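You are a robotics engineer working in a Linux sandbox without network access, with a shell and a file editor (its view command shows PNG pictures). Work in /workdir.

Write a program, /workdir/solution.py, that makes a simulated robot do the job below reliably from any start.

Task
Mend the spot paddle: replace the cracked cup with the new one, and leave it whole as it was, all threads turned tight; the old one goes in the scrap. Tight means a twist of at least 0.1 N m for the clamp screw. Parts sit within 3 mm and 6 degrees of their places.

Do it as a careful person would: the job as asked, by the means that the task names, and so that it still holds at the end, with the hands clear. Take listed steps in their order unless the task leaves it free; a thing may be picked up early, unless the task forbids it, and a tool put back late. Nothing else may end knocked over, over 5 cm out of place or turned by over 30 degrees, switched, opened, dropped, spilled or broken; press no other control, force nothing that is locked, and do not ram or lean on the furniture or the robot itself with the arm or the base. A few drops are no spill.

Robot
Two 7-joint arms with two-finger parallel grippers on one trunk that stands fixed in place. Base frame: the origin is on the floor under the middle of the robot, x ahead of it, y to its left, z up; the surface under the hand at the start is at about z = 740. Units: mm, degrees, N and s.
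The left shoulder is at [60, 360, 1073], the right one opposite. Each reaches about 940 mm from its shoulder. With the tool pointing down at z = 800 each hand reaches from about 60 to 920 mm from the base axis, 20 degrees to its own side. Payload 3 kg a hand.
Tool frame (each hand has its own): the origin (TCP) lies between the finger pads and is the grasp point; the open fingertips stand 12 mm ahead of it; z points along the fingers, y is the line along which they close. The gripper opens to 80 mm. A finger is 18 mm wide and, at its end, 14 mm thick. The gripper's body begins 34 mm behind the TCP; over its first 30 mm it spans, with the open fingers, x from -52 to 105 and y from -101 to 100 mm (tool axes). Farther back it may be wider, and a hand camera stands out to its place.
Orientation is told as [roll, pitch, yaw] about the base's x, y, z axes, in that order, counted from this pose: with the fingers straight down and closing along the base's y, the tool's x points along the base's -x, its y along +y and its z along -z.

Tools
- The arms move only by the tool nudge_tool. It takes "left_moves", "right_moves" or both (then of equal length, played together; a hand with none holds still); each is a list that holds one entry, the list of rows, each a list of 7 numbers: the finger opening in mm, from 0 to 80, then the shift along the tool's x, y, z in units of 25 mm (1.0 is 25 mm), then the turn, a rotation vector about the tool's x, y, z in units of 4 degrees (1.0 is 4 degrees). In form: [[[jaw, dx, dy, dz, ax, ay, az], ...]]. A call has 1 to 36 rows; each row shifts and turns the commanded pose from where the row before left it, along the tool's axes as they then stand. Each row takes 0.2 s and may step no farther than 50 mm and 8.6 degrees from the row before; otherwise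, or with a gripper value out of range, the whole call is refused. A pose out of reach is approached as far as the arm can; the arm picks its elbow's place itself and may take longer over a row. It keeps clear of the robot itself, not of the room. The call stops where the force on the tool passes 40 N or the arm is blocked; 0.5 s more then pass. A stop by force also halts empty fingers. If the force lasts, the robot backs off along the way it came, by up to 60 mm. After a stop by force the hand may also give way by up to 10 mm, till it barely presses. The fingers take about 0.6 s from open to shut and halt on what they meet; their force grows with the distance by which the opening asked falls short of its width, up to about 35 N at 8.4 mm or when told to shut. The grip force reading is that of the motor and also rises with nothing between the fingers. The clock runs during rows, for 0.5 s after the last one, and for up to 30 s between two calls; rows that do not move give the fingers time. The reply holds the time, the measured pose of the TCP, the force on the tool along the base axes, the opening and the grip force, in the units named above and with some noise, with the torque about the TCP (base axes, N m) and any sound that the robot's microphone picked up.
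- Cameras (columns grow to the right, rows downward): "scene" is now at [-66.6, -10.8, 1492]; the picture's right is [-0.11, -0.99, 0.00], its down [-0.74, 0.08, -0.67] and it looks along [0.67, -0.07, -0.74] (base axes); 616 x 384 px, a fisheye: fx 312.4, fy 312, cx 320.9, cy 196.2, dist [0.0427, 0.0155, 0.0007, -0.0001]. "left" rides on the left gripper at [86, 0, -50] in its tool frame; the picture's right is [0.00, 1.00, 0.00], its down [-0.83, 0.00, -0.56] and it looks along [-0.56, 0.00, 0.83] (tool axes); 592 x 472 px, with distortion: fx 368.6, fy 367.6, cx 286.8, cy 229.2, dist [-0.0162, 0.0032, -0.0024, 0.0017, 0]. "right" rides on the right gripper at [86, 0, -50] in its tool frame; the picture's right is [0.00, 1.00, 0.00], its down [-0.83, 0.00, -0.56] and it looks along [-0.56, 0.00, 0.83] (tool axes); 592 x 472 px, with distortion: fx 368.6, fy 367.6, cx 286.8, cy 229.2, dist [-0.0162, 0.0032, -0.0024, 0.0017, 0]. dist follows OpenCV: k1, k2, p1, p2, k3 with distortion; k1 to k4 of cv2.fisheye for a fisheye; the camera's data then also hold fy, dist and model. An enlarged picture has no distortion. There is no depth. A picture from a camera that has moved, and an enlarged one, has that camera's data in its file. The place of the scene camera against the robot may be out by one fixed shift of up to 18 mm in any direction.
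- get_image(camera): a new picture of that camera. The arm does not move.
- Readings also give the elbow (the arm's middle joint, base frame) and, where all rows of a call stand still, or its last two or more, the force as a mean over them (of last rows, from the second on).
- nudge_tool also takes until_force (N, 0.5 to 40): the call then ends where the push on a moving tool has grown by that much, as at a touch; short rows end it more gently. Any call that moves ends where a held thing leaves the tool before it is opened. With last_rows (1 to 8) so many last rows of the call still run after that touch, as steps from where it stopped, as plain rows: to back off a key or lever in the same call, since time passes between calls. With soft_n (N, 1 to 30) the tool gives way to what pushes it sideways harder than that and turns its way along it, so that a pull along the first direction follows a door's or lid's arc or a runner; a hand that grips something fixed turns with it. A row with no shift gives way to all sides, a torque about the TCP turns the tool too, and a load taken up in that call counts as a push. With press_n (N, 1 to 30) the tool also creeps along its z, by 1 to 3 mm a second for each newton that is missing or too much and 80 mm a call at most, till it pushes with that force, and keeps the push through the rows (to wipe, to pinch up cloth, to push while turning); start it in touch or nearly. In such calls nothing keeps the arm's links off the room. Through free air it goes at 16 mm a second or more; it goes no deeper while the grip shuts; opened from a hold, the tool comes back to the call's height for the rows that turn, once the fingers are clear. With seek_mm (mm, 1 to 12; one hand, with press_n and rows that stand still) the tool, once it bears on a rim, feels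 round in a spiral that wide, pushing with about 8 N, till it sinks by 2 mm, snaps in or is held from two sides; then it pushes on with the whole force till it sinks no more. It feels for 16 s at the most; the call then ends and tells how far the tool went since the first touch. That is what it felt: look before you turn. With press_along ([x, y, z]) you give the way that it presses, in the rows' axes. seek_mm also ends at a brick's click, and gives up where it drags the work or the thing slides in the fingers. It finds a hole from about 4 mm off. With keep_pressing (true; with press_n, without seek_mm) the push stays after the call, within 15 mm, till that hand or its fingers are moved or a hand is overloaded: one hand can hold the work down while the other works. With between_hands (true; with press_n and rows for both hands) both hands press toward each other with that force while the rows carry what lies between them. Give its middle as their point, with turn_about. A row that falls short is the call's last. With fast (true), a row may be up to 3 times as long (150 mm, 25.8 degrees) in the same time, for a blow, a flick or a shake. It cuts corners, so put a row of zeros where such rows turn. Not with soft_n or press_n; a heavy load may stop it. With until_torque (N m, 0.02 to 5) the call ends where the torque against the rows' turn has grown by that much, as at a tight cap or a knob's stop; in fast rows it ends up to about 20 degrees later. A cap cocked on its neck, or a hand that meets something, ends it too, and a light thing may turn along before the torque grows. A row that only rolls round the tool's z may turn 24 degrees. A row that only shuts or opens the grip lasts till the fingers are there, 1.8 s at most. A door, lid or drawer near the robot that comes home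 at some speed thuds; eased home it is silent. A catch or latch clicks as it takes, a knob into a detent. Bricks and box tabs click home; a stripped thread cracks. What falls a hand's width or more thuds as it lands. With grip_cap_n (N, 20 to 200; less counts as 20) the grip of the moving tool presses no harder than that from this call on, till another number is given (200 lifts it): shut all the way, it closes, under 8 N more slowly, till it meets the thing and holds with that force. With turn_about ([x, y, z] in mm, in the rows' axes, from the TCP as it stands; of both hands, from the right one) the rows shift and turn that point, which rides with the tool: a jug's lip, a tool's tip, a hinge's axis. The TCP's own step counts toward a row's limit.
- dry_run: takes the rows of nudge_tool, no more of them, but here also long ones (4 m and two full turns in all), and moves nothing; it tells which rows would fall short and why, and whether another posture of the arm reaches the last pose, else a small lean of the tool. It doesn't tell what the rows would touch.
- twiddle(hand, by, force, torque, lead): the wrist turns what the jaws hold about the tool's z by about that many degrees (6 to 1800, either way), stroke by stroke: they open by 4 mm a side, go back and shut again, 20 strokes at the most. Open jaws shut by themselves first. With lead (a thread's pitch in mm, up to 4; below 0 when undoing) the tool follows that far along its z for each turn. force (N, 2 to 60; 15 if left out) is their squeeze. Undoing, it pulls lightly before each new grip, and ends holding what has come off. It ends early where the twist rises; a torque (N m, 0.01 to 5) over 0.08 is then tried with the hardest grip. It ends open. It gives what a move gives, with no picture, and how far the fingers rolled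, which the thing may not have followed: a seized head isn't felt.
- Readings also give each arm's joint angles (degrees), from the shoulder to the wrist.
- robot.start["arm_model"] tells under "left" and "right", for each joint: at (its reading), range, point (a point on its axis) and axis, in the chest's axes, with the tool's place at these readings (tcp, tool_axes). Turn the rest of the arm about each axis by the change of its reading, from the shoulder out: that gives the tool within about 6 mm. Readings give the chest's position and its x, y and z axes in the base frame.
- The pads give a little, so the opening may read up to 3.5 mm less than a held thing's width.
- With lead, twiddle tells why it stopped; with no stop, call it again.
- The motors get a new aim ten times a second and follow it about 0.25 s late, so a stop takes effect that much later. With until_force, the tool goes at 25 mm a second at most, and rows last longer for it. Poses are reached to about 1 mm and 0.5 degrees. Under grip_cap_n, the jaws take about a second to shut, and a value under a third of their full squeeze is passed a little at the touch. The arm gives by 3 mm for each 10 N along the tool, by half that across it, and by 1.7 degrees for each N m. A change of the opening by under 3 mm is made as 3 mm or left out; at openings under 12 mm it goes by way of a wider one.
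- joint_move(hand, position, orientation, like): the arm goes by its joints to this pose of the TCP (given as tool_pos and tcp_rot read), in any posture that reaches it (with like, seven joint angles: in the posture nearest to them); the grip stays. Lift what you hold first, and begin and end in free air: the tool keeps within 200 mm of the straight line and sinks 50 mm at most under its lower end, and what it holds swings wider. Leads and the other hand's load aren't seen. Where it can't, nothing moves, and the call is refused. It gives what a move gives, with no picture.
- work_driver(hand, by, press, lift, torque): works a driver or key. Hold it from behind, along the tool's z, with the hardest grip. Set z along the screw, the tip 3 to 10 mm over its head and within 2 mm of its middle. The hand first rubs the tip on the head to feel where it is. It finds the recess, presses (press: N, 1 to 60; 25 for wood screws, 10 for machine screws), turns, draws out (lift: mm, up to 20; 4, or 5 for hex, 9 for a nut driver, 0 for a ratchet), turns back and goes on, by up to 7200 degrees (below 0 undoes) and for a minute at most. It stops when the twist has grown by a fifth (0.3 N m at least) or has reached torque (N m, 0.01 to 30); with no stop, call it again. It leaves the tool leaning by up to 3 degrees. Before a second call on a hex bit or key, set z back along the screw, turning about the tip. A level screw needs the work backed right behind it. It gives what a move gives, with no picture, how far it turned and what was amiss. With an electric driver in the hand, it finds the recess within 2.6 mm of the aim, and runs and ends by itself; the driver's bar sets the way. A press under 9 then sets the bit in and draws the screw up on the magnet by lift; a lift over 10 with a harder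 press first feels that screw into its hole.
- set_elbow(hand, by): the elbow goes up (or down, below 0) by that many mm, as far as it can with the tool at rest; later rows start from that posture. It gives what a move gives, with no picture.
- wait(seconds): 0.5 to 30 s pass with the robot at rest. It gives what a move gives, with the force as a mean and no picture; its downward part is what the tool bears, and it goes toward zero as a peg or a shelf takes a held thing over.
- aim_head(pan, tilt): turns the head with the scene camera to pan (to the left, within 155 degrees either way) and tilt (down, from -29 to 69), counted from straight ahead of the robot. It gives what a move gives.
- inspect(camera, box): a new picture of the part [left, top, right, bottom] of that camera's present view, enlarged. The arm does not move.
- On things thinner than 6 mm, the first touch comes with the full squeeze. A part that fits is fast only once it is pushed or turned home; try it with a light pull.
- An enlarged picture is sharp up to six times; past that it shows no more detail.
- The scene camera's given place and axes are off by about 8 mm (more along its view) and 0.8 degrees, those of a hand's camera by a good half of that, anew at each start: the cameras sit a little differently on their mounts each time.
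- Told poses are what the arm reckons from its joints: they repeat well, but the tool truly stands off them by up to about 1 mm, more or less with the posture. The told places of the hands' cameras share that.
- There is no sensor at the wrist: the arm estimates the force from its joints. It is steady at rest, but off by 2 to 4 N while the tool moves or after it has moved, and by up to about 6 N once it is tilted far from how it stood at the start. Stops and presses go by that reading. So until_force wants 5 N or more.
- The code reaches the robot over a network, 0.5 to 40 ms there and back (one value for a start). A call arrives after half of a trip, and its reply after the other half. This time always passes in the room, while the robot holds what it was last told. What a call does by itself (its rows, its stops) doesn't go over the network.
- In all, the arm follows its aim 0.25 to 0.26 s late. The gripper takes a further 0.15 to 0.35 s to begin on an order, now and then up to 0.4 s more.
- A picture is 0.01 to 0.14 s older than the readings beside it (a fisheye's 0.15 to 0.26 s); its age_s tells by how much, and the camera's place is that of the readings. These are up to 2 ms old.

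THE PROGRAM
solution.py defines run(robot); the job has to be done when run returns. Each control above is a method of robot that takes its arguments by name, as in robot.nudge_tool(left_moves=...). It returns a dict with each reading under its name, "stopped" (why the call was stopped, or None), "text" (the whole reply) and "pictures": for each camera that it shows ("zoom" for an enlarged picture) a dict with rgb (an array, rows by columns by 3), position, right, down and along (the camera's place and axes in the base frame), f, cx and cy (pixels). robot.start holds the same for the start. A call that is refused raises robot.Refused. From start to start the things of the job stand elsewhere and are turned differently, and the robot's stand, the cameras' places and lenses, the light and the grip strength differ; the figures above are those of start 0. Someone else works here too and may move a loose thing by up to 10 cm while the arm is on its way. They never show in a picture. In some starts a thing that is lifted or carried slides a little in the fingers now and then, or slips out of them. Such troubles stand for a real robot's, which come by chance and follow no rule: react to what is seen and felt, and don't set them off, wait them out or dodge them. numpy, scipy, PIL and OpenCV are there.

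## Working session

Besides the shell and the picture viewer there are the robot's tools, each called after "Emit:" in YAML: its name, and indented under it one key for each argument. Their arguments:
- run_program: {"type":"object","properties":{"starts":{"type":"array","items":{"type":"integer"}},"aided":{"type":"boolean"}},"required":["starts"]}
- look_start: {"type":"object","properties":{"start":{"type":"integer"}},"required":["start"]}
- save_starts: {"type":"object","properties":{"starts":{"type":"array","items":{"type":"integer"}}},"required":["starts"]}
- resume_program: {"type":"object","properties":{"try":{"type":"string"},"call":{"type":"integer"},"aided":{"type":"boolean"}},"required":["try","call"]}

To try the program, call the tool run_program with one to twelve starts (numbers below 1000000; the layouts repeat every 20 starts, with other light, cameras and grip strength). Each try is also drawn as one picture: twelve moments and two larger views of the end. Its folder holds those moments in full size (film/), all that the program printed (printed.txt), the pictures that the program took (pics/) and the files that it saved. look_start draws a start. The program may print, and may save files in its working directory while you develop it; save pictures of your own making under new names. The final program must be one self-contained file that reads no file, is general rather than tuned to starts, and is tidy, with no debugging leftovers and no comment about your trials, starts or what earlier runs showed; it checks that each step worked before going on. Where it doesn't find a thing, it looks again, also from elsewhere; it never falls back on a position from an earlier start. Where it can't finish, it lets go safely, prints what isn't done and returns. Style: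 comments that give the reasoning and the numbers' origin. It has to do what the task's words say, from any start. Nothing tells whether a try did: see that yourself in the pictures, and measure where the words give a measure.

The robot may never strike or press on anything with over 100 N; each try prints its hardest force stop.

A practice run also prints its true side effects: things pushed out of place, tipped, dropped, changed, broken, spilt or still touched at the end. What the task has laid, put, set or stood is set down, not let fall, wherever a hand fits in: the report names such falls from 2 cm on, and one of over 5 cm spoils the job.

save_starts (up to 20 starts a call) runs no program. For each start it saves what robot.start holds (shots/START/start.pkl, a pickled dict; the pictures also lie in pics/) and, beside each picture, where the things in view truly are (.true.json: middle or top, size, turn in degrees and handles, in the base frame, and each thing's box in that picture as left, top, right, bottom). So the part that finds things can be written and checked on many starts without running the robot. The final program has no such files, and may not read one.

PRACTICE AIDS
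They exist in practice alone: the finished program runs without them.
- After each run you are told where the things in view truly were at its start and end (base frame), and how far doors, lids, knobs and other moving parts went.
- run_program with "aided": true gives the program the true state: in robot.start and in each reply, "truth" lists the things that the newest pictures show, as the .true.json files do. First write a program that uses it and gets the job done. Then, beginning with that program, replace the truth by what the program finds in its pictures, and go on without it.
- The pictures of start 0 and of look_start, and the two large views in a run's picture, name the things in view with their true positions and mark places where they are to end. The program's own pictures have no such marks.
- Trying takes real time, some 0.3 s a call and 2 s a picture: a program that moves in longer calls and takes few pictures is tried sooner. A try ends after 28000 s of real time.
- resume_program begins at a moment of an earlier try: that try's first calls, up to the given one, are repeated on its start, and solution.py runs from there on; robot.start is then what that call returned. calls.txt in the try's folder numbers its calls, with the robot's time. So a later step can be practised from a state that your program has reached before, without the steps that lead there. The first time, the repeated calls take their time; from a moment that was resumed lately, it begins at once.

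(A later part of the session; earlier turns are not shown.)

```bash
cd /workdir && cat src/d_arm.py src/b_parts.py
```

```text
# ---------------------------------------------------------------------- arms

# The pads let a thing slide only along them, mostly downward, and turn only about the line between them.
SLIDES = [0.8, 0.4, 2.5, 0.7, 4, 0.7], [3, 0.5, 4, 1, 8, 1], [8, 0.5, 8, 1, 20, 1]


class Arm:
    """One arm with its camera, moved to poses in the base frame."""

    def __init__(self, robot, name):
        self.robot, self.name = robot, name
        self.side = 1 if name == "left" else -1
        self.shoulder = np.array([60, 360 * self.side, 1073])
        self.reply, self.jaw, self.yaw = robot.start, 80, 0
        self.resync()
        told, camera = robot.start["pictures"][name], np.eye(4)
        camera[:3] = np.transpose([told[key] for key in ("right", "down", "along", "position")])
        self.mount, self.cast = inv(self.pose) @ nudge(as_nudge(camera)), np.zeros(3)
        self.load = self.grip = None  # what it holds, and how
        self.heard = ""

    def reading(self, what):
        return self.reply[f"{self.name}_{what}"]

    @property
    def pose(self):
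        T = np.eye(4)
        T[:3, :3] = Rotation.from_euler("xyz", self.reading("tcp_rot"), degrees=True).as_matrix()
        T[:3, 3] = self.reading("tool_pos")
        return T @ DOWN

    @property
    def gap(self):
        return self.reading("finger_gap")

    @property
    def lag(self):
        """How far the tool is held above its aim; it pushes with 3.3 N a mm."""
        return self.pose[2, 3] - self.aim[2, 3]

    @property
    def body(self):
        """The hand and its load, in the tool's frame."""
        return hand(round(self.gap)) + (self.load.shape.at(inv(self.grip.tool)) if self.load else Shape())

    # Rows add to the pose last commanded, not to the one reached, so that
    # pose is kept account of as `aim`.

    def set_aim(self, T):
        self.aim = T
        self.yaw += wrap(heading(T) - self.yaw)

    def resync(self):
        """After a stop, the robot commands the pose that the tool has."""
        self.set_aim(self.pose)
        self.readings = 1

    def send(self, steps, free=False, **options):
        """Plays (opening, step) pairs.  False if the arm was stopped or fell short."""
        for first in range(0, len(steps), 36):
            some = steps[first:first + 36]
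            rows = [[float(jaw), *map(float, np.divide(v, [25, 25, 25, 4, 4, 4]))] for jaw, v in some]
            self.reply = self.robot.nudge_tool(**{self.name + "_moves": [rows]}, **options)
            self.heard += str(self.reply.get("heard", ""))
            for self.jaw, v in some:
                self.set_aim(self.aim @ nudge(v))
            stopped = self.reply["stopped"]
            if stopped:
                self.resync()
                if "left the tool" in stopped:
                    self.send([(self.jaw, STILL)] * 5)  # the fingers tell only once they have shut
            if self.load and not self.grasps():
                thing, self.load = self.load, None
                thing.pose, thing.lost = self.pose @ inv(self.grip.tool), True
                raise Mishap(f"the {thing.name} slipped out of the fingers")
            if stopped:
                return False
        if free:
            # In free air the reading is the aim plus some 0.5 mm and 0.3
            # degrees of joint friction.  Angles are averaged for longer,
            # since their error grows into a shift on every long move.
            self.readings = min(self.readings + 1, 12)
            error = as_nudge(inv(self.aim) @ self.pose)
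            if norm(error[:3]) > 6 or norm(error[3:]) > 3:
                self.resync()
                return False
            self.set_aim(self.aim @ nudge(np.r_[error[:3] / 2, error[3:] / self.readings]))
        return True

    def set_jaw(self, jaw):
        return self.send([(jaw, STILL)]) or self.send([(jaw, STILL)])

    def grasps(self):
        """Whether the opening suits the grip; the pads give by up to 3.5 mm."""
        return max(0.5, self.grip.width - 4) < self.gap < self.grip.width + 2

    def wrist_middle(self, point):
        """The yaw in the middle of the last joint's range, -209 to 119 degrees."""
        out = point - self.shoulder
        return np.degrees(np.arctan2(out[1], out[0])) - 45 * self.side

    def reaches(self, T):
        return abs(wrap(heading(T) - self.wrist_middle(T[:3, 3]))) < 158 and tilt(T) > 130

    def line(self, A, yaw_a, B, yaw_b, stride):
        """The steps of a straight move, at most `stride` mm and 8 degrees each."""
        lean_a, lean_b = (pose(yaw=-yaw) @ T for yaw, T in ((yaw_a, A), (yaw_b, B)))
        lean = np.r_[0, 0, 0, as_nudge(inv(lean_a) @ lean_b)[3:]]
        count = int(max(norm(B[:3, 3] - A[:3, 3]) / stride, (abs(yaw_b - yaw_a) + norm(lean)) / 8) + 0.999)
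        way = []
        for t in np.linspace(0, 1, count + 1):
            T = pose(yaw=yaw_a + t * (yaw_b - yaw_a)) @ lean_a @ nudge(t * lean)
            T[:3, 3] = (1 - t) * A[:3, 3] + t * B[:3, 3]
            way.append(T)
        return [(self.jaw, as_nudge(inv(a) @ b)) for a, b in zip(way, way[1:])]

    def move(self, goal, stride=8, rest=0, free=True, **options):
        """Goes straight to a pose nearby; `rest` more rows let the arm settle."""
        steps = self.line(self.aim, self.yaw, goal, self.yaw + wrap(heading(goal) - self.yaw), stride)
        return self.send(steps + [(self.jaw, STILL)] * rest, free, **options)

    def travel(self, goal, ceiling):
        """Goes up till hand and load are above that height, across, and down to the pose."""
        points, middle = self.body.points, self.wrist_middle(goal[:3, 3])
        yaw = middle + wrap(heading(goal) - middle)
        if norm(goal[:2, 3] - self.aim[:2, 3]) < 8 and apart(goal, self.aim)[1] < 8:
            return self.move(goal, rest=2)
        start, end = (raised(T, max(0, ceiling - carry(T, points)[:, 2].min())) for T in (self.aim, goal))
        steps = self.line(self.aim, self.yaw, start, self.yaw, 20)
        steps += self.line(start, self.yaw, end, yaw, 25 if self.load else 40)
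        return self.send(steps + self.line(end, yaw, goal, yaw, 15) + [(self.jaw, STILL)] * 2, free=True)

    def lower(self, goal, force=12):
        """Goes gently down to a pose; gives how far short of it the tool is held up."""
        for _ in range(4):  # a knock in passing also ends the call, so go on while that gains
            before = self.pose
            if self.move(goal, 1.5, free=False, until_force=force) or apart(before, self.pose)[0] < 0.7:
                break
        return self.pose[2, 3] - goal[2, 3]

    def touch(self, goal):
        """Feels for a surface at about this pose, with 8 N; gives how far above the pose it is.

        It creeps at 1.5 mm a second: at four times that, the heavy arm already knocks hard on a fixed thing.
        """
        self.move(raised(goal, 2.5))
        self.move(raised(goal, -2.5), 0.3, free=False)
        return self.pose[2, 3] - goal[2, 3]

    def lookout(self, point, distance, yaw):
        """The upright pose that puts a point in the middle of the picture."""
        T = pose(yaw=yaw) @ DOWN
        T[:3, 3] = point - carry(T @ self.mount, np.array([0, 0, distance]))
        return T

    def view(self):
        picture = self.robot.get_image(camera=self.name)["pictures"][self.name]
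        return View(picture, self.pose @ self.mount, self.body.at(self.pose), self.cast)

    def check_grip(self, shape=None, doubts=SLIDES):
        """Measures how the load, or this part of it, now lies in the fingers.  Gives the share of its edges that are seen."""
        shape, T = shape or self.load.shape, inv(self.grip.tool)
        box = [190, 230, 390, 440] if shape is SCREW else None  # the finger tips, enlarged
        reply = self.robot.inspect(camera=self.name, box=box) if box else self.robot.get_image(camera=self.name)
        views = [View(reply["pictures"]["zoom" if box else self.name], self.mount, hand(round(self.gap)), self.cast)]
        # One picture tells depth poorly, so a wider slide has to be plain to be believed.
        best = -1
        for doubt in doubts:
            found = refine(shape, T, views, doubt, Shape(), pivot=np.array([0, 0, 8]))
            share = support(shape, found, views, Shape())[0]
            if share > best + 0.09:
                best, self.grip = share, Grip(inv(found), self.grip.opening, self.grip.width)
        return best


# ------------------------------------------------- the parts, as they measure

# A colour is log(red / green), log(blue / green) and log(brightness), then how
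# far each of them strays with light, shade and gloss.
SLATE, WHITE, STEEL, BLACK, PURPLE, YELLOW, BLUE, RED, GREEN, GREY = range(10)
COLOURS = np.array([(-0.12, 0.03, 4.50, 0.09, 0.09, 0.7), (0.01, -0.04, 4.95, 0.10, 0.11, 0.7),
                    (0.01, -0.03, 4.70, 0.09, 0.13, 0.9), (0.00, 0.00, 3.50, 0.15, 0.15, 0.6),
                    (0.38, 0.26, 4.35, 0.30, 0.27, 0.9), (0.14, -0.65, 4.55, 0.22, 0.45, 1.0),
                    (-0.39, 0.20, 4.45, 0.21, 0.20, 0.9), (1.05, -0.09, 4.10, 0.85, 0.30, 1.3),
                    (-0.46, -0.38, 4.15, 0.30, 0.30, 0.9), (0.01, -0.05, 3.80, 0.15, 0.15, 0.8)])

BOARD_TOP = 748  # an 8 mm board on the table at z = 740
PIN_TOP = 63     # above the carrier's foot
PIN_Y, SCREW_Y = 14, 36  # from the middle of the stack


def holes(z, facing=1):
    return union(ring(0, side * y, z, radius, facing) for side in (1, -1) for y, radius in ((PIN_Y, 3.0), (SCREW_Y, 3.5)))


def slat(thickness, colour):
    return box((-11, 11), (-50, 50), (0, thickness), colour) + holes(thickness) + holes(0, -1)


def cup(colour):
    return box((-17, 11), (-50, 50), (0, 3), colour) + holes(3) + holes(0, -1) + tub((-93, -17), (-36, 36), (-22.7, 11), 3, colour)


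@lru_cache(None)
def hand(gap):
    """Fingers, body, the box on its back and the camera, in the tool's frame."""
    finger = box((-9.5, 9.5), (0, 14), (-12, 12), step=4) + box((-11, 11), (2, 26), (-35, -12), step=6)
    return (union(finger.at(turn(z=a) @ pose(y=gap / 2)) for a in (0, 180)) + box((-26, 26), (-101, 101), (-110, -34), step=8)
            + box((-56, -26), (-20, 20), (-90, -45), step=12) + box((66, 110), (-20, 20), (-90, -36), step=12))


# Each part of the stack has its origin on its underside, between the pins.
CARRIER = (box((-103, 47), (-70, 70), (0, 8.5), WHITE, rounded=3.5, step=4) + box((-15, 23), (-52, 52), (8.5, 41), STEEL)
           + rod(0, 0, (23, 45), 8, step=3).at(nudge([0, 0, 24, 0, 90, 0]))
           + union(rod(0, side * PIN_Y, (41, PIN_TOP - 1), 2.5) + ring(0, side * PIN_Y, PIN_TOP, 1.7) + ring(0, side * SCREW_Y, 41, 3)
                   for side in (1, -1)))
SKIRT = box((-11, 11), (-50, 50), (0, 8), PURPLE)  # of the cover, whose rounded cap hides the skirt's upper edges
COVER = Shape(SKIRT.edges[SKIRT.points[:, 2] < 8], SKIRT.spots, SKIRT.solids) + box((-11, 11), (-50, 50), (8, 12), PURPLE, rounded=1.5)
SCREW = (rod(0, 0, (0, 2.5), 5.5, step=1.2) + disc(0, 0, 4, 4.35) + disc(0, 0, 2.5, 5.5) + disc(0, 0, 0, 5.5, -1)
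         + rod(0, 0, (-21.8, 0), 3) + disc(0, 0, -21.8, 3, -1) + disc(0, 0, -22.8, 2.2, -1)
         + Shape(spots=[np.r_[0, 0, z, n, STEEL] for z in (-20, -15, -10, -5, 2) for n in spokes(4)]))
# The screwdriver's origin is 23 mm from its handle's end, which can so swing through under the palm.
TIP = 181
BLADE = [(81, 2.9, STEEL), (167, 2.9, BLACK), (176, 2.9, BLACK), (TIP, 0.8, BLACK)]
DRIVER = lathe([(-23, 3, GREEN), (-21.5, 10, GREEN), (-17.5, 14.5, GREEN), (-11, 16, GREY), (30, 16, GREY), (43, 14.8, GREY),
                (56, 12.6, GREEN), (64, 12.2, GREEN), (73, 12.8, GREEN), (78, 11.2, GREEN), (80.5, 7, GREEN), *BLADE])
TRAY = tub((-69.6, 69.6), (-69.6, 69.6), (0, 24.7), 2.3, RED, step=5)

# The board, from the middle of its top, bears a stand with two holes for the
# screws, three pairs of rests for the flat parts, and two ledges for cups.
BOARD = (box((-170, 170), (-290, 290), (-8, 0), rounded=2.3, step=10)
         + Shape(spots=[(x, y, 0, 0, 0, 1, SLATE) for x in range(-150, 50, 40) for y in (-110, -90, 90, 110, 130)]))
STAND_AT, STAND_HOLES = pose(-70, -157.5), [pose(0, side * 22.5, 25) for side in (1, -1)]
STAND = box((-8.5, 8.5), (-31.1, 31.1), (0, 25), STEEL) + union(ring(0, 0, 0, 3.3).at(hole) for hole in STAND_HOLES)
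RESTS = [pose(x, 190, 8) for x in (-122, -65, -8)]
FITTINGS = (union(box((-11, 11), (y - 4, y + 4), (-8, 0), step=4).at(rest) for rest in RESTS for y in (-25, 25))
            + union(box((144.5, 156.5), (y - 30, y + 30), (0, 22.7), step=4) for y in (30, 200)))
CARRIER_AT = pose(-30)
# The leaflet leans back by 36 degrees behind the board; this is as near as it may stand.
LEAFLET = box((0, 20), (-265, 265), (0, 330), step=20).at(nudge([185, 0, -8, 0, 36, 0]))
TABLE = Shape(solids=[(pose(z=BOARD_TOP - 58), np.array([2000, 2000, 50]))])


@dataclass(eq=False)
class Grip:
    tool: np.ndarray  # the tool's pose in the thing's frame
    opening: int      # of the fingers as they come and go
    width: float      # of what they shut on


@dataclass(eq=False)
class Thing:
    name: str
    shape: Shape
    grips: list = ()         # the best first
    twins: list = (SAME,)    # turns that leave it looking the same
    lies: list = (SAME,)     # the attitudes that it can come to rest in
    seat: np.ndarray = None  # its place on the carrier
    pose: np.ndarray = None  # while it is loose
    place: "Place" = None    # while it sits on pins or in a hole, and so goes with their base
    lost: bool = False       # dropped, or not where it was thought to be

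    @property
    def where(self):
        return self.place.pose if self.place else self.pose

    def loosen(self):
        self.pose, self.place = self.where, None


@dataclass(eq=False)
class Place:
    base: Thing
    offset: np.ndarray
    depth: float = 0   # how far the thing has to be let in, over pins or into a hole
    play: float = 2.5  # how far off it may end
    fall: float = 0.7  # how far above its place it is let go, to spare the arm a knock
    turn: float = 180  # how far it may end turned

    @property
    def pose(self):
        return self.base.pose @ self.offset

    @property
    def release(self):
        return raised(self.pose, self.fall)

    def holds(self, thing):
        """Whether the thing is there.  Those set aside may as well lie 8 mm lower, beside their rests."""
        middle = thing.shape.middle
        off = carry(inv(self.pose) @ thing.where, middle) - middle
        return (norm(off[:2]) < self.play and abs(off[2]) < min(self.play, 11)
                and tilt(thing.where) < min(2 * self.play, 12) and apart(self.pose, thing.where)[1] <= self.turn)


def spins(count):
    return [turn(z=angle) for angle in sorted(wrap(np.arange(count) * 360 / count), key=abs)]


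def flat_part(name, shape, seat, tips, along, opening=34):
    """The fingers come down to `tips` above its underside, at one of these places along it.

    The leaning grips are for a part that has come to lie aslant.
    """
    grips = [Grip(spin @ pose(0, y, 12 + z, -90) @ DOWN @ turn(y=lean), opening, 22)
             for lean in (0, 20, -20) for z in tips for y in along for spin in spins(2)]
    return Thing(name, shape, grips, spins(2), [turn(x=angle) for angle in (0, 0, 15, 30, 45)] + [turn(y=90)], pose(z=seat))


def cup_part(name, colour):
    """It is taken across its box, or else by one of its walls."""
    grips = [Grip(pose(x, 0, z, yaw) @ DOWN, 80, 72) for yaw in (180, 0) for z in (6, 14) for x in (-55, -35, -75)]
    grips += [Grip(pose(x, y, 12, yaw + half) @ DOWN, 16, 3) for half in (0, 180)
              for x, y, yaw in ((-55, 34.5, 180), (-55, -34.5, 180), (-91.5, 0, 90))]
    grips += [Grip(pose(-55, 0, 0) @ turn(y=lean) @ pose(yaw=yaw) @ DOWN, 80, 72) for lean in (20, -20, 45, -45) for yaw in (180, 0)]
    lies = [SAME] * 4 + [turn(**{axis: angle}) for axis in "xy" for angle in (25, -25, 90, -90)] + [turn(x=180)]
    return Thing(name, cup(colour), grips, lies=lies, seat=pose(z=41))


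def screw_part(name, side):
    """It is taken by its head: deeply where that stands proud, else with the very tips, one of which can feel the stand."""
    grips = [Grip(spin @ pose(0, 0, z, yaw) @ DOWN, 18, 11) for z, yaw in ((9.5, 90), (12.9, 0)) for spin in spins(8)]
    return Thing(name, SCREW, grips, spins(8), [turn(x=84)] * 4 + [turn(x=180)], pose(0, side * SCREW_Y, 58))


def screwdriver():
    """It is taken across its handle; for work, at the end of that."""
    grips = [Grip(pose(x, 0, 0, yaw) @ DOWN, 50, 33.5) for x in (0, 20, 40) for yaw in (0, 180)]
    return Thing("screwdriver", DRIVER, grips, lies=[turn(y=angle) for angle in (0, 0, 0, 10, -10, -25)])
```

```bash
cd /workdir && cat src/a_geometry.py src/b_shapes.py src/x_dev.py src/y_short.py mk.sh
```

```text
"""Mend the spot paddle: put the new cup in place of the cracked one.

Cover, screws, clamp bar and pad strip come off the carrier's two pins, the
cups are changed, and all goes back in reverse order.  The left hand moves the
flat parts and the new cup; the right one turns the screws with its finger tips
and scraps the old cup.  Things are found by laying their shapes over the hand
cameras' pictures: before each grasp, in the hand, and after letting go.

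Units are mm, degrees and N.  Poses are 4 x 4 matrices.
"""
from dataclasses import dataclass
from functools import lru_cache
from itertools import product

import cv2
import numpy as np
from scipy.optimize import least_squares
from scipy.spatial.transform import Rotation


class Mishap(Exception):
    """A step did not work, but may when tried again."""


class Trouble(Exception):
    """The job cannot go on."""


# ------------------------------------------------------------------ geometry

inv, norm = np.linalg.inv, np.linalg.norm
random = np.random.default_rng(0)
SAME, STILL = np.eye(4), np.zeros(6)
DOWN = np.diag([-1.0, 1.0, -1.0, 1.0])  # the tool at roll, pitch, yaw = 0


def nudge(v):
    """The pose of a shift v[:3] and a rotation vector v[3:], or a stack of them."""
    v = np.array(v, float)
    T = np.zeros(v.shape[:-1] + (4, 4))
    T[..., :3, :3] = Rotation.from_rotvec(v[..., 3:], degrees=True).as_matrix()
    T[..., :3, 3], T[..., 3, 3] = v[..., :3], 1
    return T


def as_nudge(T):
    return np.r_[T[:3, 3], Rotation.from_matrix(T[:3, :3]).as_rotvec(degrees=True)]


def pose(x=0.0, y=0.0, z=0.0, yaw=0.0):
    return nudge([x, y, z, 0, 0, yaw])


def turn(x=0.0, y=0.0, z=0.0):
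    return nudge([0, 0, 0, x, y, z])


def raised(T, dz):
    return pose(z=dz) @ T


def carry(T, points):
    return points @ T[:3, :3].T + T[:3, 3]


def heading(T):
    """The yaw, read from the y axis, which stays level when a tool pitches."""
    return np.degrees(np.arctan2(-T[0, 1], T[1, 1]))


def tilt(T):
    """The angle between the pose's z axis and the upright."""
    return np.degrees(np.arccos(np.clip(T[2, 2], -1, 1)))


def level(T):
    """The pose stood upright on the board."""
    return pose(*T[:2, 3], BOARD_TOP, heading(T))


def wrap(angle):
    return (angle + 180) % 360 - 180


def apart(A, B):
    """The distance and the angle between two poses."""
    v = as_nudge(inv(A) @ B)
    return norm(v[:3]), norm(v[3:])


# -------------------------------------------------------------------- shapes

class Shape:
    """What a thing shows and what it hides, in its own frame.

    A row of `edges` is a point, the edge's direction there, the normals of
    the two faces that meet in it, and 1 if it shows only as an outline.
    A row of `spots` is a point on a face, its normal and its colour.
    `solids` are boxes, each a pose and three half sizes.
    """

    def __init__(self, edges=(), spots=(), solids=()):
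        self.edges = np.reshape(edges, (-1, 13))
        self.spots = np.reshape(spots, (-1, 7))
        self.solids = list(solids)

    def __add__(self, other):
        return Shape(np.r_[self.edges, other.edges], np.r_[self.spots, other.spots], self.solids + other.solids)

    def at(self, T):
        def moved(rows):
            vectors = rows[:, :-1].reshape(-1, 3) @ T[:3, :3].T
            rows = np.c_[vectors.reshape(len(rows), rows.shape[1] - 1), rows[:, -1]]
            rows[:, :3] += T[:3, 3]
            return rows
        return Shape(moved(self.edges), moved(self.spots), [(T @ S, half) for S, half in self.solids])

    @property
    def points(self):
        return self.edges[:, :3]

    @property
    def middle(self):
        return (self.points.min(0) + self.points.max(0)) / 2

    def distances(self, points):
        """How far each point is outside the solids; below 0 inside."""
        return np.min([np.max(abs(carry(inv(S), points)) - half, axis=1) for S, half in self.solids], axis=0)

    def room(self, other):
        """The least gap between two shapes; below 0 where they overlap."""
        return min(self.distances(other.points).min(initial=np.inf), other.distances(self.points).min())

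    def outside(self):
        """The shape without what is buried in it."""
        def free(points, ways):
            return np.all([self.distances(points + reach * ways) > 0 for reach in (1.5, 4, 8, 12)], axis=0)
        return Shape(self.edges[free(self.points, self.edges[:, 6:9] + self.edges[:, 9:12])],
                     self.spots[free(self.spots[:, :3], self.spots[:, 3:6])], self.solids)


def union(shapes):
    return sum(shapes, Shape())


def spread(low, high, step):
    """Points about `step` apart that keep half a step off both ends."""
    count = max(2, round((high - low) / step))
    return low + (np.arange(count) + 0.5) * (high - low) / count


def box(x, y, z, colour=None, rounded=0.0, step=3.0):
    low, high = np.transpose([x, y, z]).astype(float)
    middle, half, axes = (low + high) / 2, (high - low) / 2, np.eye(3)
    # A rounded edge has no crease to see; three outlines stand in for it.
    sectors = np.radians([(0, 30), (30, 60), (60, 90)] if rounded else [(0, 90)])
    edges, spots = [], []
    for i, j, k in (0, 1, 2), (1, 2, 0), (2, 0, 1):
        for a, b in product((axes[j], -axes[j]), (axes[k], -axes[k])):
            for first, last in sectors:
                n1, n2, out = (a * np.cos(t) + b * np.sin(t) for t in (first, last, (first + last) / 2))
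                corner = middle + (a + b) * (half - rounded) + out * rounded
                edges += [np.r_[corner + axes[i] * s, axes[i], n1, n2, rounded > 0]
                          for s in spread(rounded - half[i], half[i] - rounded, step)]
        if colour is not None and min(half[j], half[k]) > 4:
            spots += [np.r_[middle + n * half + axes[j] * s + axes[k] * t, n, colour] for n in (axes[i], -axes[i])
                      for s in spread(-half[j], half[j], 3 * step) for t in spread(-half[k], half[k], 3 * step)]
    return Shape(edges, spots, [(pose(*middle), half - 0.2 * rounded)])


def tub(x, y, z, wall, colour, step=3.0):
    """A box that is open at the top."""
    outer = box(x, y, z, colour, step=step)
    (x0, x1), (y0, y1) = np.add([x, y], [wall, -wall])
    rim = box((x0, x1), (y0, y1), z, step=step).edges
    rim = rim[np.isclose(rim[:, 2], z[1])]
    rim[:, 6:12] = 0, 0, 1, 0, 0, 1
    sides = (x, y, (z[0], z[0] + wall)), ((x[0], x0), y, z), ((x1, x[1]), y, z), (x, (y[0], y0), z), (x, (y1, y[1]), z)
    outer.spots[outer.spots[:, 5] > 0, 2] = z[0] + wall  # from the lid to the floor
    return Shape(np.r_[outer.edges, rim], outer.spots, [box(*side, step=99).solids[0] for side in sides])


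def spokes(count):
    angles = np.arange(count) * 2 * np.pi / count
    return np.c_[np.cos(angles), np.sin(angles), 0 * angles]


def ring(x, y, z, radius, facing=1):
    """The rim of a hole in a face that looks up (or down)."""
    up = np.array([0, 0, facing])
    return Shape([np.r_[[x, y, z] + radius * out, np.cross(up, out), up, up, 0] for out in spokes(12)])


def rod(x, y, z, radius, step=2.0):
    """The outline of an upright cylinder."""
    rays = spokes(20)
    edges = [np.r_[[x, y, height] + radius * (a + b) / norm(a + b), 0, 0, 1, a, b, 1]
             for a, b in zip(rays, np.roll(rays, 1, 0)) for height in spread(*z, step)]
    return Shape(edges, solids=[(pose(x, y, np.mean(z)), np.array([0.75 * radius, 0.75 * radius, np.ptp(z) / 2]))])


def disc(x, y, z, radius, facing=1):
    """The rim of a cylinder's end."""
    up = np.array([0, 0, facing])
    return Shape([np.r_[[x, y, z] + radius * out, np.cross(up, out), up, out, 0] for out in spokes(20)])


def lathe(profile, step=3.0):
    """A round shape along the x axis, from rows of place, radius, and the colour from there on."""
    along, rays = np.array([1, 0, 0]), np.roll(spokes(24), 1, axis=1)
    edges, spots, solids, before = [], [], [], None
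    for (x0, r0, colour), (x1, r1, _) in zip(profile, profile[1:]):
        length = np.hypot(x1 - x0, r1 - r0)
        normals = ((x1 - x0) * rays - (r1 - r0) * along) / length
        for k, ray in enumerate(rays):
            out = (ray + rays[k - 1]) / norm(ray + rays[k - 1])
            first, way = x0 * along + r0 * out, (x1 - x0) * along + (r1 - r0) * out
            edges += [np.r_[first + t * way, way / length, normals[k], normals[k - 1], 1] for t in spread(0, 1, step / length)]
            if before:  # the joint is a line where the colour changes, else only an outline
                edges.append(np.r_[x0 * along + r0 * ray, np.cross(along, ray), before[0][k], normals[k], before[1] == colour])
            if k % 4 == 0 and min(length, r0) > 4:
                spots += [np.r_[first + t * way, normals[k], colour] for t in spread(0, 1, 3 * step / length)]
        solids.append((pose((x0 + x1) / 2), np.array([x1 - x0 + 1.4, 0.8 * (r0 + r1), 0.8 * (r0 + r1)]) / 2))
        before = normals, colour
    return Shape(edges, spots, solids)


# ---- development only: logging, and staged drops
import pickle, io, time, traceback
from PIL import Image
DROP = None
LOG = open('log.txt', 'w', buffering=1); _print = print
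def log(*a): _print(*a, file=LOG)
def print(*a): _print(f"[{ST['t']:.0f}s #{ST['n']}]", *a); log('!!', *a)
ST = dict(t=0, n=0, truth=[], k=0, bench=None)
np.set_printoptions(suppress=True, precision=1, linewidth=200)
class Log:
    def __init__(s, robot): s.r = robot; s.start = robot.start; s.Refused = robot.Refused
    def __getattr__(s, name):
        def call(**kw):
            if DROP and name == 'nudge_tool': r = DROP(s.r, kw) or s.r.nudge_tool(**kw)
            else: r = getattr(s.r, name)(**kw)
            ST['grip'] = max(ST.get('grip', 0), r.get('right_grasp_force', 0)); ST['n'] += 1; ST['t'] = r.get('time', ST['t']); ST['truth'] = r.get('truth', ST['truth'])
            if name not in ('get_image', 'inspect'):
                h = 'right' if 'right_moves' in kw or kw.get('hand') == 'right' else 'left'
                log(f"  {ST['n']} {r['time']} {h[0]} {r[h+'_tool_pos']} {r[h+'_tcp_rot']} F{r[h+'_wrist_force']} T{r[h+'_wrist_torque'][2]} {[t['yaw'] for t in ST['truth'] if t['name'] == 'clamp screw']} gap {r[h+'_finger_gap']} j7 {r[h+'_joint angles'][6]}",
                    (r['stopped'] or '').replace('the force on the tool', 'F').replace('stopped in ', '')[:70], r.get('heard', ''))
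                if name == 'twiddle': log('TWIDDLE', r['stopped'], r.get('fingers rolled'), r.get('strokes'), [(t['centre'][1], t['yaw']) for t in ST['truth'] if t['name'] == 'clamp screw'])
            return r
        return call
def terr(thing, T):
    names = {'carrier': 'paddle carrier', 'scrap tray': 'red scrap tray', 'pad strip': 'rubber pad strip', 'left screw': 'clamp screw', 'right screw': 'clamp screw', 'screwdriver': 'cross screwdriver'}
    c = [t for t in ST['truth'] if t['name'] == names.get(thing.name, thing.name) and 'centre' in t]
    if not c: return ''
    m = carry(T, thing.shape.middle); t = min(c, key=lambda t: norm(m - t['centre']))
    return f"ERR {m - t['centre']} yaw {(heading(T) - t['yaw']) % 180 - 90:.1f} tilt {tilt(T):.0f}/{t['tilt']}"
def overlay(view, shape, T, around):
    im = np.clip(view.rgb, 0, 255).astype('uint8').copy(); e = view.shown(shape, T, around).edges
    if len(e):
        uv = view.pixels(e[:, :3], T); f, ac, w = view.match(e, T, 2); ok = (norm(f - uv, axis=1) < 1.2) & (w > .1)
        for u, o in zip(uv, ok): cv2.circle(im, tuple(np.round(u * 16).astype(int)), 12, (0, 255, 0) if o else (255, 0, 0), -1, cv2.LINE_AA, 4)
    return im
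def snap_shot(tag, views, shape, T, around):
    ST['k'] += 1; Image.fromarray(np.hstack([overlay(v, shape, T, around) for v in views])).save(f"v{ST['k']:03d}_{tag.replace(' ', '')}.jpg", quality=88); return ST['k']
def flat(s): return s.edges, s.spots, s.solids
def png(p):
    p = dict(p); b = io.BytesIO(); Image.fromarray(np.asarray(p['rgb'], np.uint8)).save(b, 'png', compress_level=1); p['rgb'] = b.getvalue(); return p
def dump(tag, views, **kw):
    pickle.dump(dict(views=[(png(v.raw), v.pose, flat(v.hiding), v.rawcast) for v in views], truth=ST['truth'], **kw), open(f"d{ST['k']:03d}_{tag.replace(' ', '')}.pkl", 'wb'))
_vi = View.__init__
def _v(self, picture, camera, hiding, cast): _vi(self, picture, camera, hiding, cast); self.raw = picture; self.rawcast = cast
View.__init__ = _v
_support = support; SUP = []
def support(shape, T, views, around):
    r = _support(shape, T, views, around); SUP.append((r, shape, T, views, around)); del SUP[:-4]; return r
_fit = Bench.fit
def fit(self, thing, views, *a, **k):
    old = thing.pose; ok = _fit(self, thing, views, *a, **k); r, shape, T, _, around = SUP[-1]
    n = snap_shot(thing.name + ('' if ok else 'X'), views, shape, T, around)
    if not ok or len(views) > 1: dump('fit' + thing.name, views, name=thing.name, start=a[0] if a else old, T=T, shape=flat(shape), around=flat(around))
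    log(f"FIT v{n} {thing.name} {ok} {r[0]:.2f} {r[1]:.2f} at {as_nudge(T)}", '' if old is None else f"moved {as_nudge(inv(old) @ T)}", terr(thing, T)); return ok
Bench.fit = fit
_seek = Bench.seek
def seek(self, thing, views, point, radius):
    t0 = time.process_time(); T = _seek(self, thing, views, point, radius); around = self.around(thing); shape = self.shape_of(thing)
    n = snap_shot('seek' + thing.name, views, shape, SAME if T is None else T, around)
    if len(views) > 1: dump('seek' + thing.name, views, name=thing.name, T=T, point=point, radius=radius, shape=flat(shape), around=flat(around))
    log(f"SEEK v{n} {thing.name}", None if T is None else (as_nudge(T), np.round(_support(shape, T, views, around), 2).tolist(), terr(thing, T)), round(time.process_time() - t0, 1)); return T
Bench.seek = seek
_cg = Arm.check_grip
def check_grip(self, *a):
    old = self.grip.tool; r = _cg(self, *a); _, shape, _, views, _ = SUP[-1]; n = snap_shot('held' + self.load.name, views, shape, inv(self.grip.tool), Shape())
    if _support(shape, inv(self.grip.tool), views, Shape())[0] < 0.6 or self.load.name == 'screwdriver': dump('held' + self.load.name, views, name=self.load.name, old=old, tool=self.pose)
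    log(f"HELD v{n} {self.load.name}", round(float(_support(shape, inv(self.grip.tool), views, Shape())[0]), 2), as_nudge(inv(old) @ self.grip.tool), terr(self.load, self.pose @ inv(self.grip.tool)), *(['tip', carry(inv(self.grip.tool), np.array([TIP, 0, 0])), 'grasp', inv(self.grip.tool)[:3, 3]] if self.load.name == 'screwdriver' else []))
    return r
Arm.check_grip = check_grip
def traced(name):
    f = getattr(Bench, name)
    def g(self, *a, **k):
        ST['bench'] = self
        log(f"> {name}", *[x.name if hasattr(x, 'name') else f"{x.base.name} {as_nudge(x.offset)}" if isinstance(x, Place) else as_nudge(x.tool) if isinstance(x, Grip) else x for x in a if not isinstance(x, list)]); return f(self, *a, **k)
    setattr(Bench, name, g)
for _n in 'calibrate bring pick put find confirm spin straddle stand_up lay_down gauge drive use_driver'.split(): traced(_n)
_proud = Bench.proud
def proud(self):
    h = _proud(self); log('PROUD', round(h, 1), 'grip', ST.get('grip')); return h
Bench.proud = proud
STAGE = 0
RNG = np.random.default_rng(int(time.time() * 1000) % 2 ** 31)
_send = Arm.send
def send(self, steps, free=False, **o):
    if ST.get('armed') and self.load and free and len(steps) > 7:
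        ST['armed'] = False; k = int(RNG.integers(1, len(steps) - 5)); log('STAGED drop at row', k, 'of', len(steps))
        steps = steps[:k] + [(min(80, self.grip.width + 16), v) for _, v in steps[k:k + 3]] + [(min(80, self.grip.width + 16), STILL)] * 3 + [(0, STILL)] * 5
    return _send(self, steps, free, **o)
Arm.send = send
_pick = Bench.pick
def pick(self, arm, thing, grip):
    ST['armed'] = False; _pick(self, arm, thing, grip); ST['armed'] = thing not in self.screws and ST.pop('fresh', False) and RNG.random() < STAGE
Bench.pick = pick
_bring = Bench.bring
def bring(self, *a): ST['fresh'] = True; return _bring(self, *a)
Bench.bring = bring
_run = run
def run(robot):
    t0 = time.process_time()
    try: _run(Log(robot))
    except Exception: _print(traceback.format_exc()[-900:])
    _print('cpu', round(time.process_time() - t0))

def _run(robot):
    b = Bench(robot); b.park(b.left); b.calibrate(b.right); b.calibrate(b.left); b.survey(); b.set_aside(b.left, b.cover)
    try: b.use_driver(b.screws, 1)
    finally: b.leave()
#!/bin/bash
# mk.sh [extra dev files]: assemble solution.py
cd /workdir/src; cat a_geometry.py b_shapes.py b_parts.py c_vision.py d_arm.py e_job.py "$@" > ../solution.py; cd ..; python -m py_compile solution.py && wc -l solution.py
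```

```bash
cd /workdir && cat src/c_vision.py
```

```text
# -------------------------------------------------------------------- vision

class View:
    """A picture without distortion, and the pose that it was taken from."""

    def __init__(self, picture, camera, hiding, cast):
        rgb = np.asarray(picture["rgb"], np.uint8)
        self.focal = np.array([picture["f"], picture.get("fy", picture["f"])])
        self.centre = np.array([picture["cx"], picture["cy"]])
        self.size = np.array(rgb.shape[1::-1])
        if picture.get("dist") is not None:
            K = np.r_[np.c_[np.diag(self.focal), self.centre], [[0, 0, 1]]]
            maps = cv2.initUndistortRectifyMap(K, np.array(picture["dist"]), None, K, tuple(self.size), cv2.CV_32FC1)
            rgb = cv2.remap(rgb, *maps, cv2.INTER_CUBIC, borderMode=cv2.BORDER_REPLICATE)
        self.rgb = cv2.GaussianBlur(rgb.astype(np.float32), (0, 0), 0.7)
        self.pose, self.hiding = camera, hiding  # the latter rides in front of the camera
        red, green, blue = np.moveaxis(np.log(self.rgb + 4), 2, 0)
        self.tints = np.dstack([red - green, blue - green, np.log(self.rgb.mean(2) + 4)]) - np.float32(cast)
        # Most of a picture is flat, so the median slope measures its grain.
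        self.grain = float(np.median(norm(np.gradient(self.rgb[::4], axis=1), axis=2)))

    def pixels(self, points, T=SAME):
        """Where points, given in the frame T, fall in the picture."""
        seen = carry(inv(self.pose) @ T, points)
        return seen[:, :2] / np.maximum(seen[:, 2:], 1) * self.focal + self.centre

    def rays(self, uv):
        """The way through each pixel, in the base frame, for 1 mm of depth."""
        return np.c_[(uv - self.centre) / self.focal, np.ones(len(uv))] @ self.pose[:3, :3].T

    def inside(self, uv):
        return np.all((uv > 4) & (uv < self.size - 5), axis=-1)

    def depths(self, uv, solids):
        """How deep in the picture each pixel meets the first solid."""
        rays, depths = self.rays(uv).T.astype(np.float32), np.full(len(uv), 5000.0)
        for S, half in solids + self.hiding.solids:
            eye, way = carry(inv(S), self.pose[:3, 3]), np.float32(S[:3, :3].T) @ rays + 1e-9
            # Solids are shrunk a little, or each would hide its own edges.
            a, b = (np.float32(side * (half - 0.7) - eye)[:, None] / way for side in (-1, 1))
            enter, leave = np.minimum(a, b).max(0), np.maximum(a, b).min(0)
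            depths = np.where((enter > 0) & (enter < leave), np.minimum(depths, enter), depths)
        return depths

    def shown(self, shape, T, around):
        """The part of a shape that this view can see."""
        eye = carry(inv(T), self.pose[:3, 3])[None]
        kept = []
        for rows, margin in (shape.edges, 0), (shape.spots, 1.5):  # a colour is not read right beside another thing
            solids = [(T @ S, half) for S, half in shape.solids] + [(S, half + margin) for S, half in around.solids]
            rows = rows[facing(rows, eye)[0]]
            uv, depth = self.pixels(rows[:, :3], T), carry(inv(self.pose) @ T, rows[:, :3])[:, 2]
            kept.append(rows[self.inside(uv) & (depth > 0) & (depth < self.depths(uv, solids) + 0.1)])
        return Shape(*kept)

    def tints_at(self, uv):
        u, v = uv.round().astype(int).T
        return self.tints[v, u]

    def match(self, edges, T, reach):
        """For each edge point the picture's likeliest edge within `reach` pixels.

        Gives its place, the direction across it, and a weight from 0 to 1.
        """
        uv = self.pixels(edges[:, :3], T)
        along = self.pixels(edges[:, :3] + 0.1 * edges[:, 3:6], T) - uv
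        along /= norm(along, axis=1, keepdims=True) + 1e-9
        across = along[:, ::-1] * [1, -1]
        if not len(uv):
            return uv, across, np.zeros(0)
        offsets = np.arange(-reach - 1, reach + 1.1, 0.5)
        lines = uv[:, None] + offsets[:, None] * across[:, None]
        profile = sum(cv2.remap(self.rgb, (lines + s * along[:, None]).astype(np.float32), None, cv2.INTER_CUBIC,
                                borderMode=cv2.BORDER_REPLICATE) for s in (-1.5, 0, 1.5)) / 3
        slope = norm(profile[:, 2:] - profile[:, :-2], axis=2)
        before, peak, after = slope[:, :-2], slope[:, 1:-1], slope[:, 2:]
        strength = (peak - 2 * self.grain).clip(0) * ((peak >= before) & (peak > after))
        strength /= strength + 3 * self.grain + 2
        best = np.arange(len(uv)), np.argmax(strength / (1 + 2 * (offsets[2:-2] / reach) ** 2), 1)
        between = (after - before)[best] / (2 * peak - before - after)[best].clip(1e-6) / 4
        return uv + (offsets[2:-2][best[1]] + between.clip(-0.3, 0.3))[:, None] * across, across, strength[best]


def facing(rows, eyes):
    """For each eye, which edge points or spots are turned its way."""
    def front(k):
        return eyes @ rows[:, k:k + 3].T > np.sum(rows[:, :3] * rows[:, k:k + 3], 1)
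    if rows.shape[1] == 7:
        return front(3)
    return np.where(rows[:, 12] > 0, front(6) != front(9), front(6) | front(9))


def likeness(tints, colour):
    """1 for the very colour, 0 at the edge of its range, -1 for another one."""
    colour = COLOURS[np.int_(colour)]
    return (1 - np.sum(((tints - colour[..., :3]) / colour[..., 3:]) ** 2, axis=-1)).clip(-1)


class Judge:
    """Weighs what one view says for or against many poses of a shape at once."""

    def __init__(self, view, shape, around, near=None):
        """With no pose `near`, edges that the things around account for don't count."""
        self.view = view
        if near is not None:
            shape = view.shown(shape, near, around)
        every = 1 + len(shape.edges) // (200 if near is not None else 500)
        self.edges, self.spots = (random.permutation(rows)[::every] for rows in (shape.edges, shape.spots))
        grid = np.mgrid[2:view.size[1] + 2:4, 2:view.size[0] + 2:4]
        self.depth = view.depths(grid[::-1].reshape(2, -1).T, around.solids).reshape(grid.shape[1:])
        dx, dy = (cv2.Sobel(view.rgb, cv2.CV_32F, *order) for order in ((1, 0), (0, 1)))
        # Sobel's kernel multiplies the slope by 8.
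        self.lines = cv2.Canny(np.int16(dx), np.int16(dy), 8 * (1 + view.grain), 8 * (2 + 2 * view.grain), L2gradient=True)
        if near is None:
            known = view.shown(around, SAME, Shape()).edges
            ends = np.stack([view.pixels(known[:, :3] + s * known[:, 3:6]) for s in (-2, 2)], 1)
            cv2.polylines(self.lines, list(ends.round().astype(np.int32)), False, 0, 4)
        # For 8 directions, how far each pixel is from an edge that runs that way.
        runs = np.arctan2(2 * np.sum(dx * dy, 2), np.sum(dx * dx - dy * dy, 2)) / np.pi * 4 + 4
        self.distances = np.array([cv2.distanceTransform(np.uint8((self.lines == 0) | (abs((runs - k + 4) % 8 - 4) > 0.9)),
                                                         cv2.DIST_L2, 3) for k in range(8)])

    def cast(self, rows, C):
        """The rows seen at the poses C (camera frame): pose, row, place, pixel."""
        i, j = np.nonzero(facing(rows, -np.einsum("nij,ni->nj", C[:, :3, :3], C[:, :3, 3])))
        seen = (C[:, :3, :3] @ rows[:, :3].T)[i, :, j] + C[i, :3, 3]
        uv = (seen[:, :2] / seen[:, 2:].clip(1) * self.view.focal + self.view.centre + 0.5).astype(int)
        keep = np.flatnonzero(self.view.inside(uv))
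        keep = keep[seen[keep, 2] < self.depth[uv[keep, 1] // 4, uv[keep, 0] // 4] + 3]
        return i[keep], j[keep], seen[keep], uv[keep]

    def rate(self, poses, slack):
        """The evidence for each pose, if edges may be off by `slack` mm."""
        C = inv(self.view.pose) @ poses
        i, j, seen, uv = self.cast(self.edges, C)
        way = (C[:, :3, :3] @ self.edges[:, 3:6].T)[i, :, j]
        way = way[:, :2] * seen[:, 2:] - seen[:, :2] * way[:, 2:]
        runs = np.round(np.arctan2(way[:, 1], way[:, 0]) / np.pi * 8).astype(int) % 8
        off = self.distances[runs, uv[:, 1], uv[:, 0]] / (2 + slack * self.view.focal[0] / seen[:, 2])
        # Faint edges are often missed, so a miss weighs less than a hit; and
        # with much slack a hit says little.
        marks = np.bincount(i, (0.7 - off).clip(-0.3), len(poses)) / (1 + slack / 3)
        i, j, _, uv = self.cast(self.spots, C)
        return marks + np.bincount(i, likeness(self.view.tints_at(uv), self.spots[j, 6]), len(poses))


def scatter(poses, middle, doubt):
    """The poses, each moved at random by about `doubt`, along and about the base's axes."""
    moves = nudge(random.normal(size=(len(poses), 6)) * doubt)
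    centres = poses[:, :3, :3] @ middle + poses[:, :3, 3]
    moves[:, :3, 3] += centres - np.einsum("nij,nj->ni", moves[:, :3, :3], centres)
    return moves @ poses


def climb(judges, poses, middle, doubt, climbers):
    """Lets the best poses climb in ever smaller steps, ever fewer of them; best first."""
    doubt = np.array(doubt, float)
    poses = poses[:, None]
    for step in range(14):
        slack = doubt[:3].max()
        marks = np.concatenate([sum(judge.rate(some, slack) for judge in judges)
                                for some in np.array_split(poses.reshape(-1, 4, 4), 1 + poses.size // 8000)]).reshape(poses.shape[:2])
        order = np.argsort(-marks.max(1))[:max(4, int(climbers * 0.8 ** step))]
        best = poses[order, marks.argmax(1)[order]]
        poses = scatter(np.repeat(best, 16, 0), middle, doubt).reshape(-1, 16, 4, 4)
        poses[:, 0] = best
        doubt *= 0.82
    return best


def adjust(sightings, p, doubt, around, reaches=(5, 3, 2, 1.5)):
    """Improves the numbers p till they lay the shapes' edges on the pictures' edges.

    `sightings` are (view, shape, function from p to the shape's pose);
    `doubt` tells how far from 0 each number may well be.
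    """
    prior = np.diag(np.array(doubt, float) ** -2)
    shown = [view.shown(shape, where(p), around).edges for view, shape, where in sightings]
    for reach in reaches:
        errors, slopes, weights = [], [], []
        for (view, _, where), edges in zip(sightings, shown):
            found, across, weight = view.match(edges, where(p), reach)
            off = [np.sum((view.pixels(edges[:, :3], where(q)) - found) * across, 1) for q in (p, *(p + 0.01 * np.eye(len(p))))]
            errors.append(off[0])
            slopes.append((np.transpose(off[1:]) - off[0][:, None]) / 0.01)
            weights.append(weight)
        error, slope, weight = map(np.concatenate, (errors, slopes, weights))
        step = np.zeros(len(p))
        for _ in range(4):
            # Stray matches fade out.  Neighbouring points err alike, so each
            # counts as if it were good to 1.5 pixels only.
            trust = weight / (1 + ((error + slope @ step) / (0.3 * reach)) ** 2) ** 2 / 1.5 ** 2
            step = -np.linalg.solve(slope.T * trust @ slope + prior, slope.T * trust @ error + prior @ p)
        p = p + step
    return p


def support(shape, T, views, around):
    """The shares of the edges and of the colours that are seen where they should be."""
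    edges, colours = [], []
    for view in views:
        shown = view.shown(shape, T, around)
        found, _, weight = view.match(shown.edges, T, 2)
        edges += list((norm(found - view.pixels(shown.points, T), axis=1) < 1.2) & (weight > 0.1))
        colours += list(likeness(view.tints_at(view.pixels(shown.spots[:, :3], T)), shown.spots[:, 6]) > 0)
    # A glimpse of a few points proves nothing.
    return sum(edges) / max(len(edges), 25), (sum(colours) + 3) / (len(colours) + 3)


def refine(shape, T, views, doubt, around, pivot=None):
    """The pose near T that suits the views best.

    `doubt` is along the base's axes and about them, through `pivot` or the shape's middle.
    """
    pivot = carry(T, shape.middle) if pivot is None else pivot
    centre, starts = pose(*pivot), [STILL]

    def where(p):
        return centre @ nudge(p) @ inv(centre) @ T
    if max(doubt[:3]) > 1:
        judges = [Judge(view, shape, around, T) for view in views]
        found = climb(judges, where(random.normal(size=(200, 6)) * doubt), shape.middle, np.multiply(doubt, 0.5), 12)
        starts += [as_nudge(inv(centre) @ best @ inv(T) @ centre) for best in found]
    # Walls show two edges 3 mm apart, so only a close look tells the right start from its neighbour.
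    found = [where(adjust([(view, shape, where) for view in views], p, doubt, around)) for p in starts]
    return max(found, key=lambda T: support(shape, T, views, around)[0])


def guesses(judge, shape, colour, attitudes, centre, radius, count):
    """Poses that put a spot of the shape on a pixel of its colour near an unexplained edge."""
    view = judge.view
    v, u = np.nonzero((likeness(view.tints, colour) > 0.2) & (judge.distances.min(0) < 6))
    rays = view.rays(np.c_[u, v])
    points = view.pose[:3, 3] + rays * judge.depth[v // 4, u // 4, None]
    near = np.flatnonzero((norm(points[:, :2] - centre[:2], axis=1) < radius) & (points[:, 2] < BOARD_TOP + 80))
    if not len(near):
        return np.zeros((0, 4, 4))
    near, spins = random.choice(near, count), np.zeros((count, 6))
    spins[:, 5] = random.uniform(0, 360, count)
    poses = nudge(spins) @ attitudes[random.integers(len(attitudes), size=count)]
    spots = shape.spots[shape.spots[:, 6] == colour]
    upper = np.argmax((poses[:, 2, :3] @ spots[:, 3:6].T > 0.5) + random.random((count, len(spots))), axis=1)
    spots = np.einsum("nij,nj->ni", poses[:, :3, :3], spots[upper, :3])
    # The shape's lowest point is as high as what the pixel would show without it.
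    heights = spots[:, 2] - np.min(poses[:, 2, :3] @ shape.points[::7].T, axis=1)
    poses[:, :3, 3] = points[near] + rays[near] * (heights / rays[near, 2])[:, None] - spots
    return poses


def search(shape, attitudes, views, around, centre, radius):
    """The likeliest pose within `radius` of a point, or None; `attitudes` are the ways the shape may lie."""
    judges = [Judge(view, shape.outside(), around) for view in views]
    cases = list(product(judges, set(judges[0].spots[:, 6])))
    poses = np.concatenate([guesses(judge, shape, colour, np.array(attitudes), centre, radius, 12000 // len(cases))
                            for judge, colour in cases])
    if not len(poses):
        return None
    # What has only one way to lie stands flat on the board.
    size = np.ptp(shape.points, axis=0).max() / 16
    rise, lean = (size / 2, 4) if len(attitudes) > 1 else (0.7, 0.3)
    found = climb(judges, poses, shape.middle, [size, size, rise, lean, lean, 8], 60)
    found = [refine(shape, T, views, [1, 1, 1, lean, lean, 2], around) for T in found]
    # A pose that is sunk into something else has only borrowed its edges.
    found = [T for T in found if np.mean(around.distances(carry(T, shape.points)) < -2.5) < 0.1]
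    return max(found, key=lambda T: sum(judge.rate(T[None], 0)[0] for judge in judges), default=None)
```

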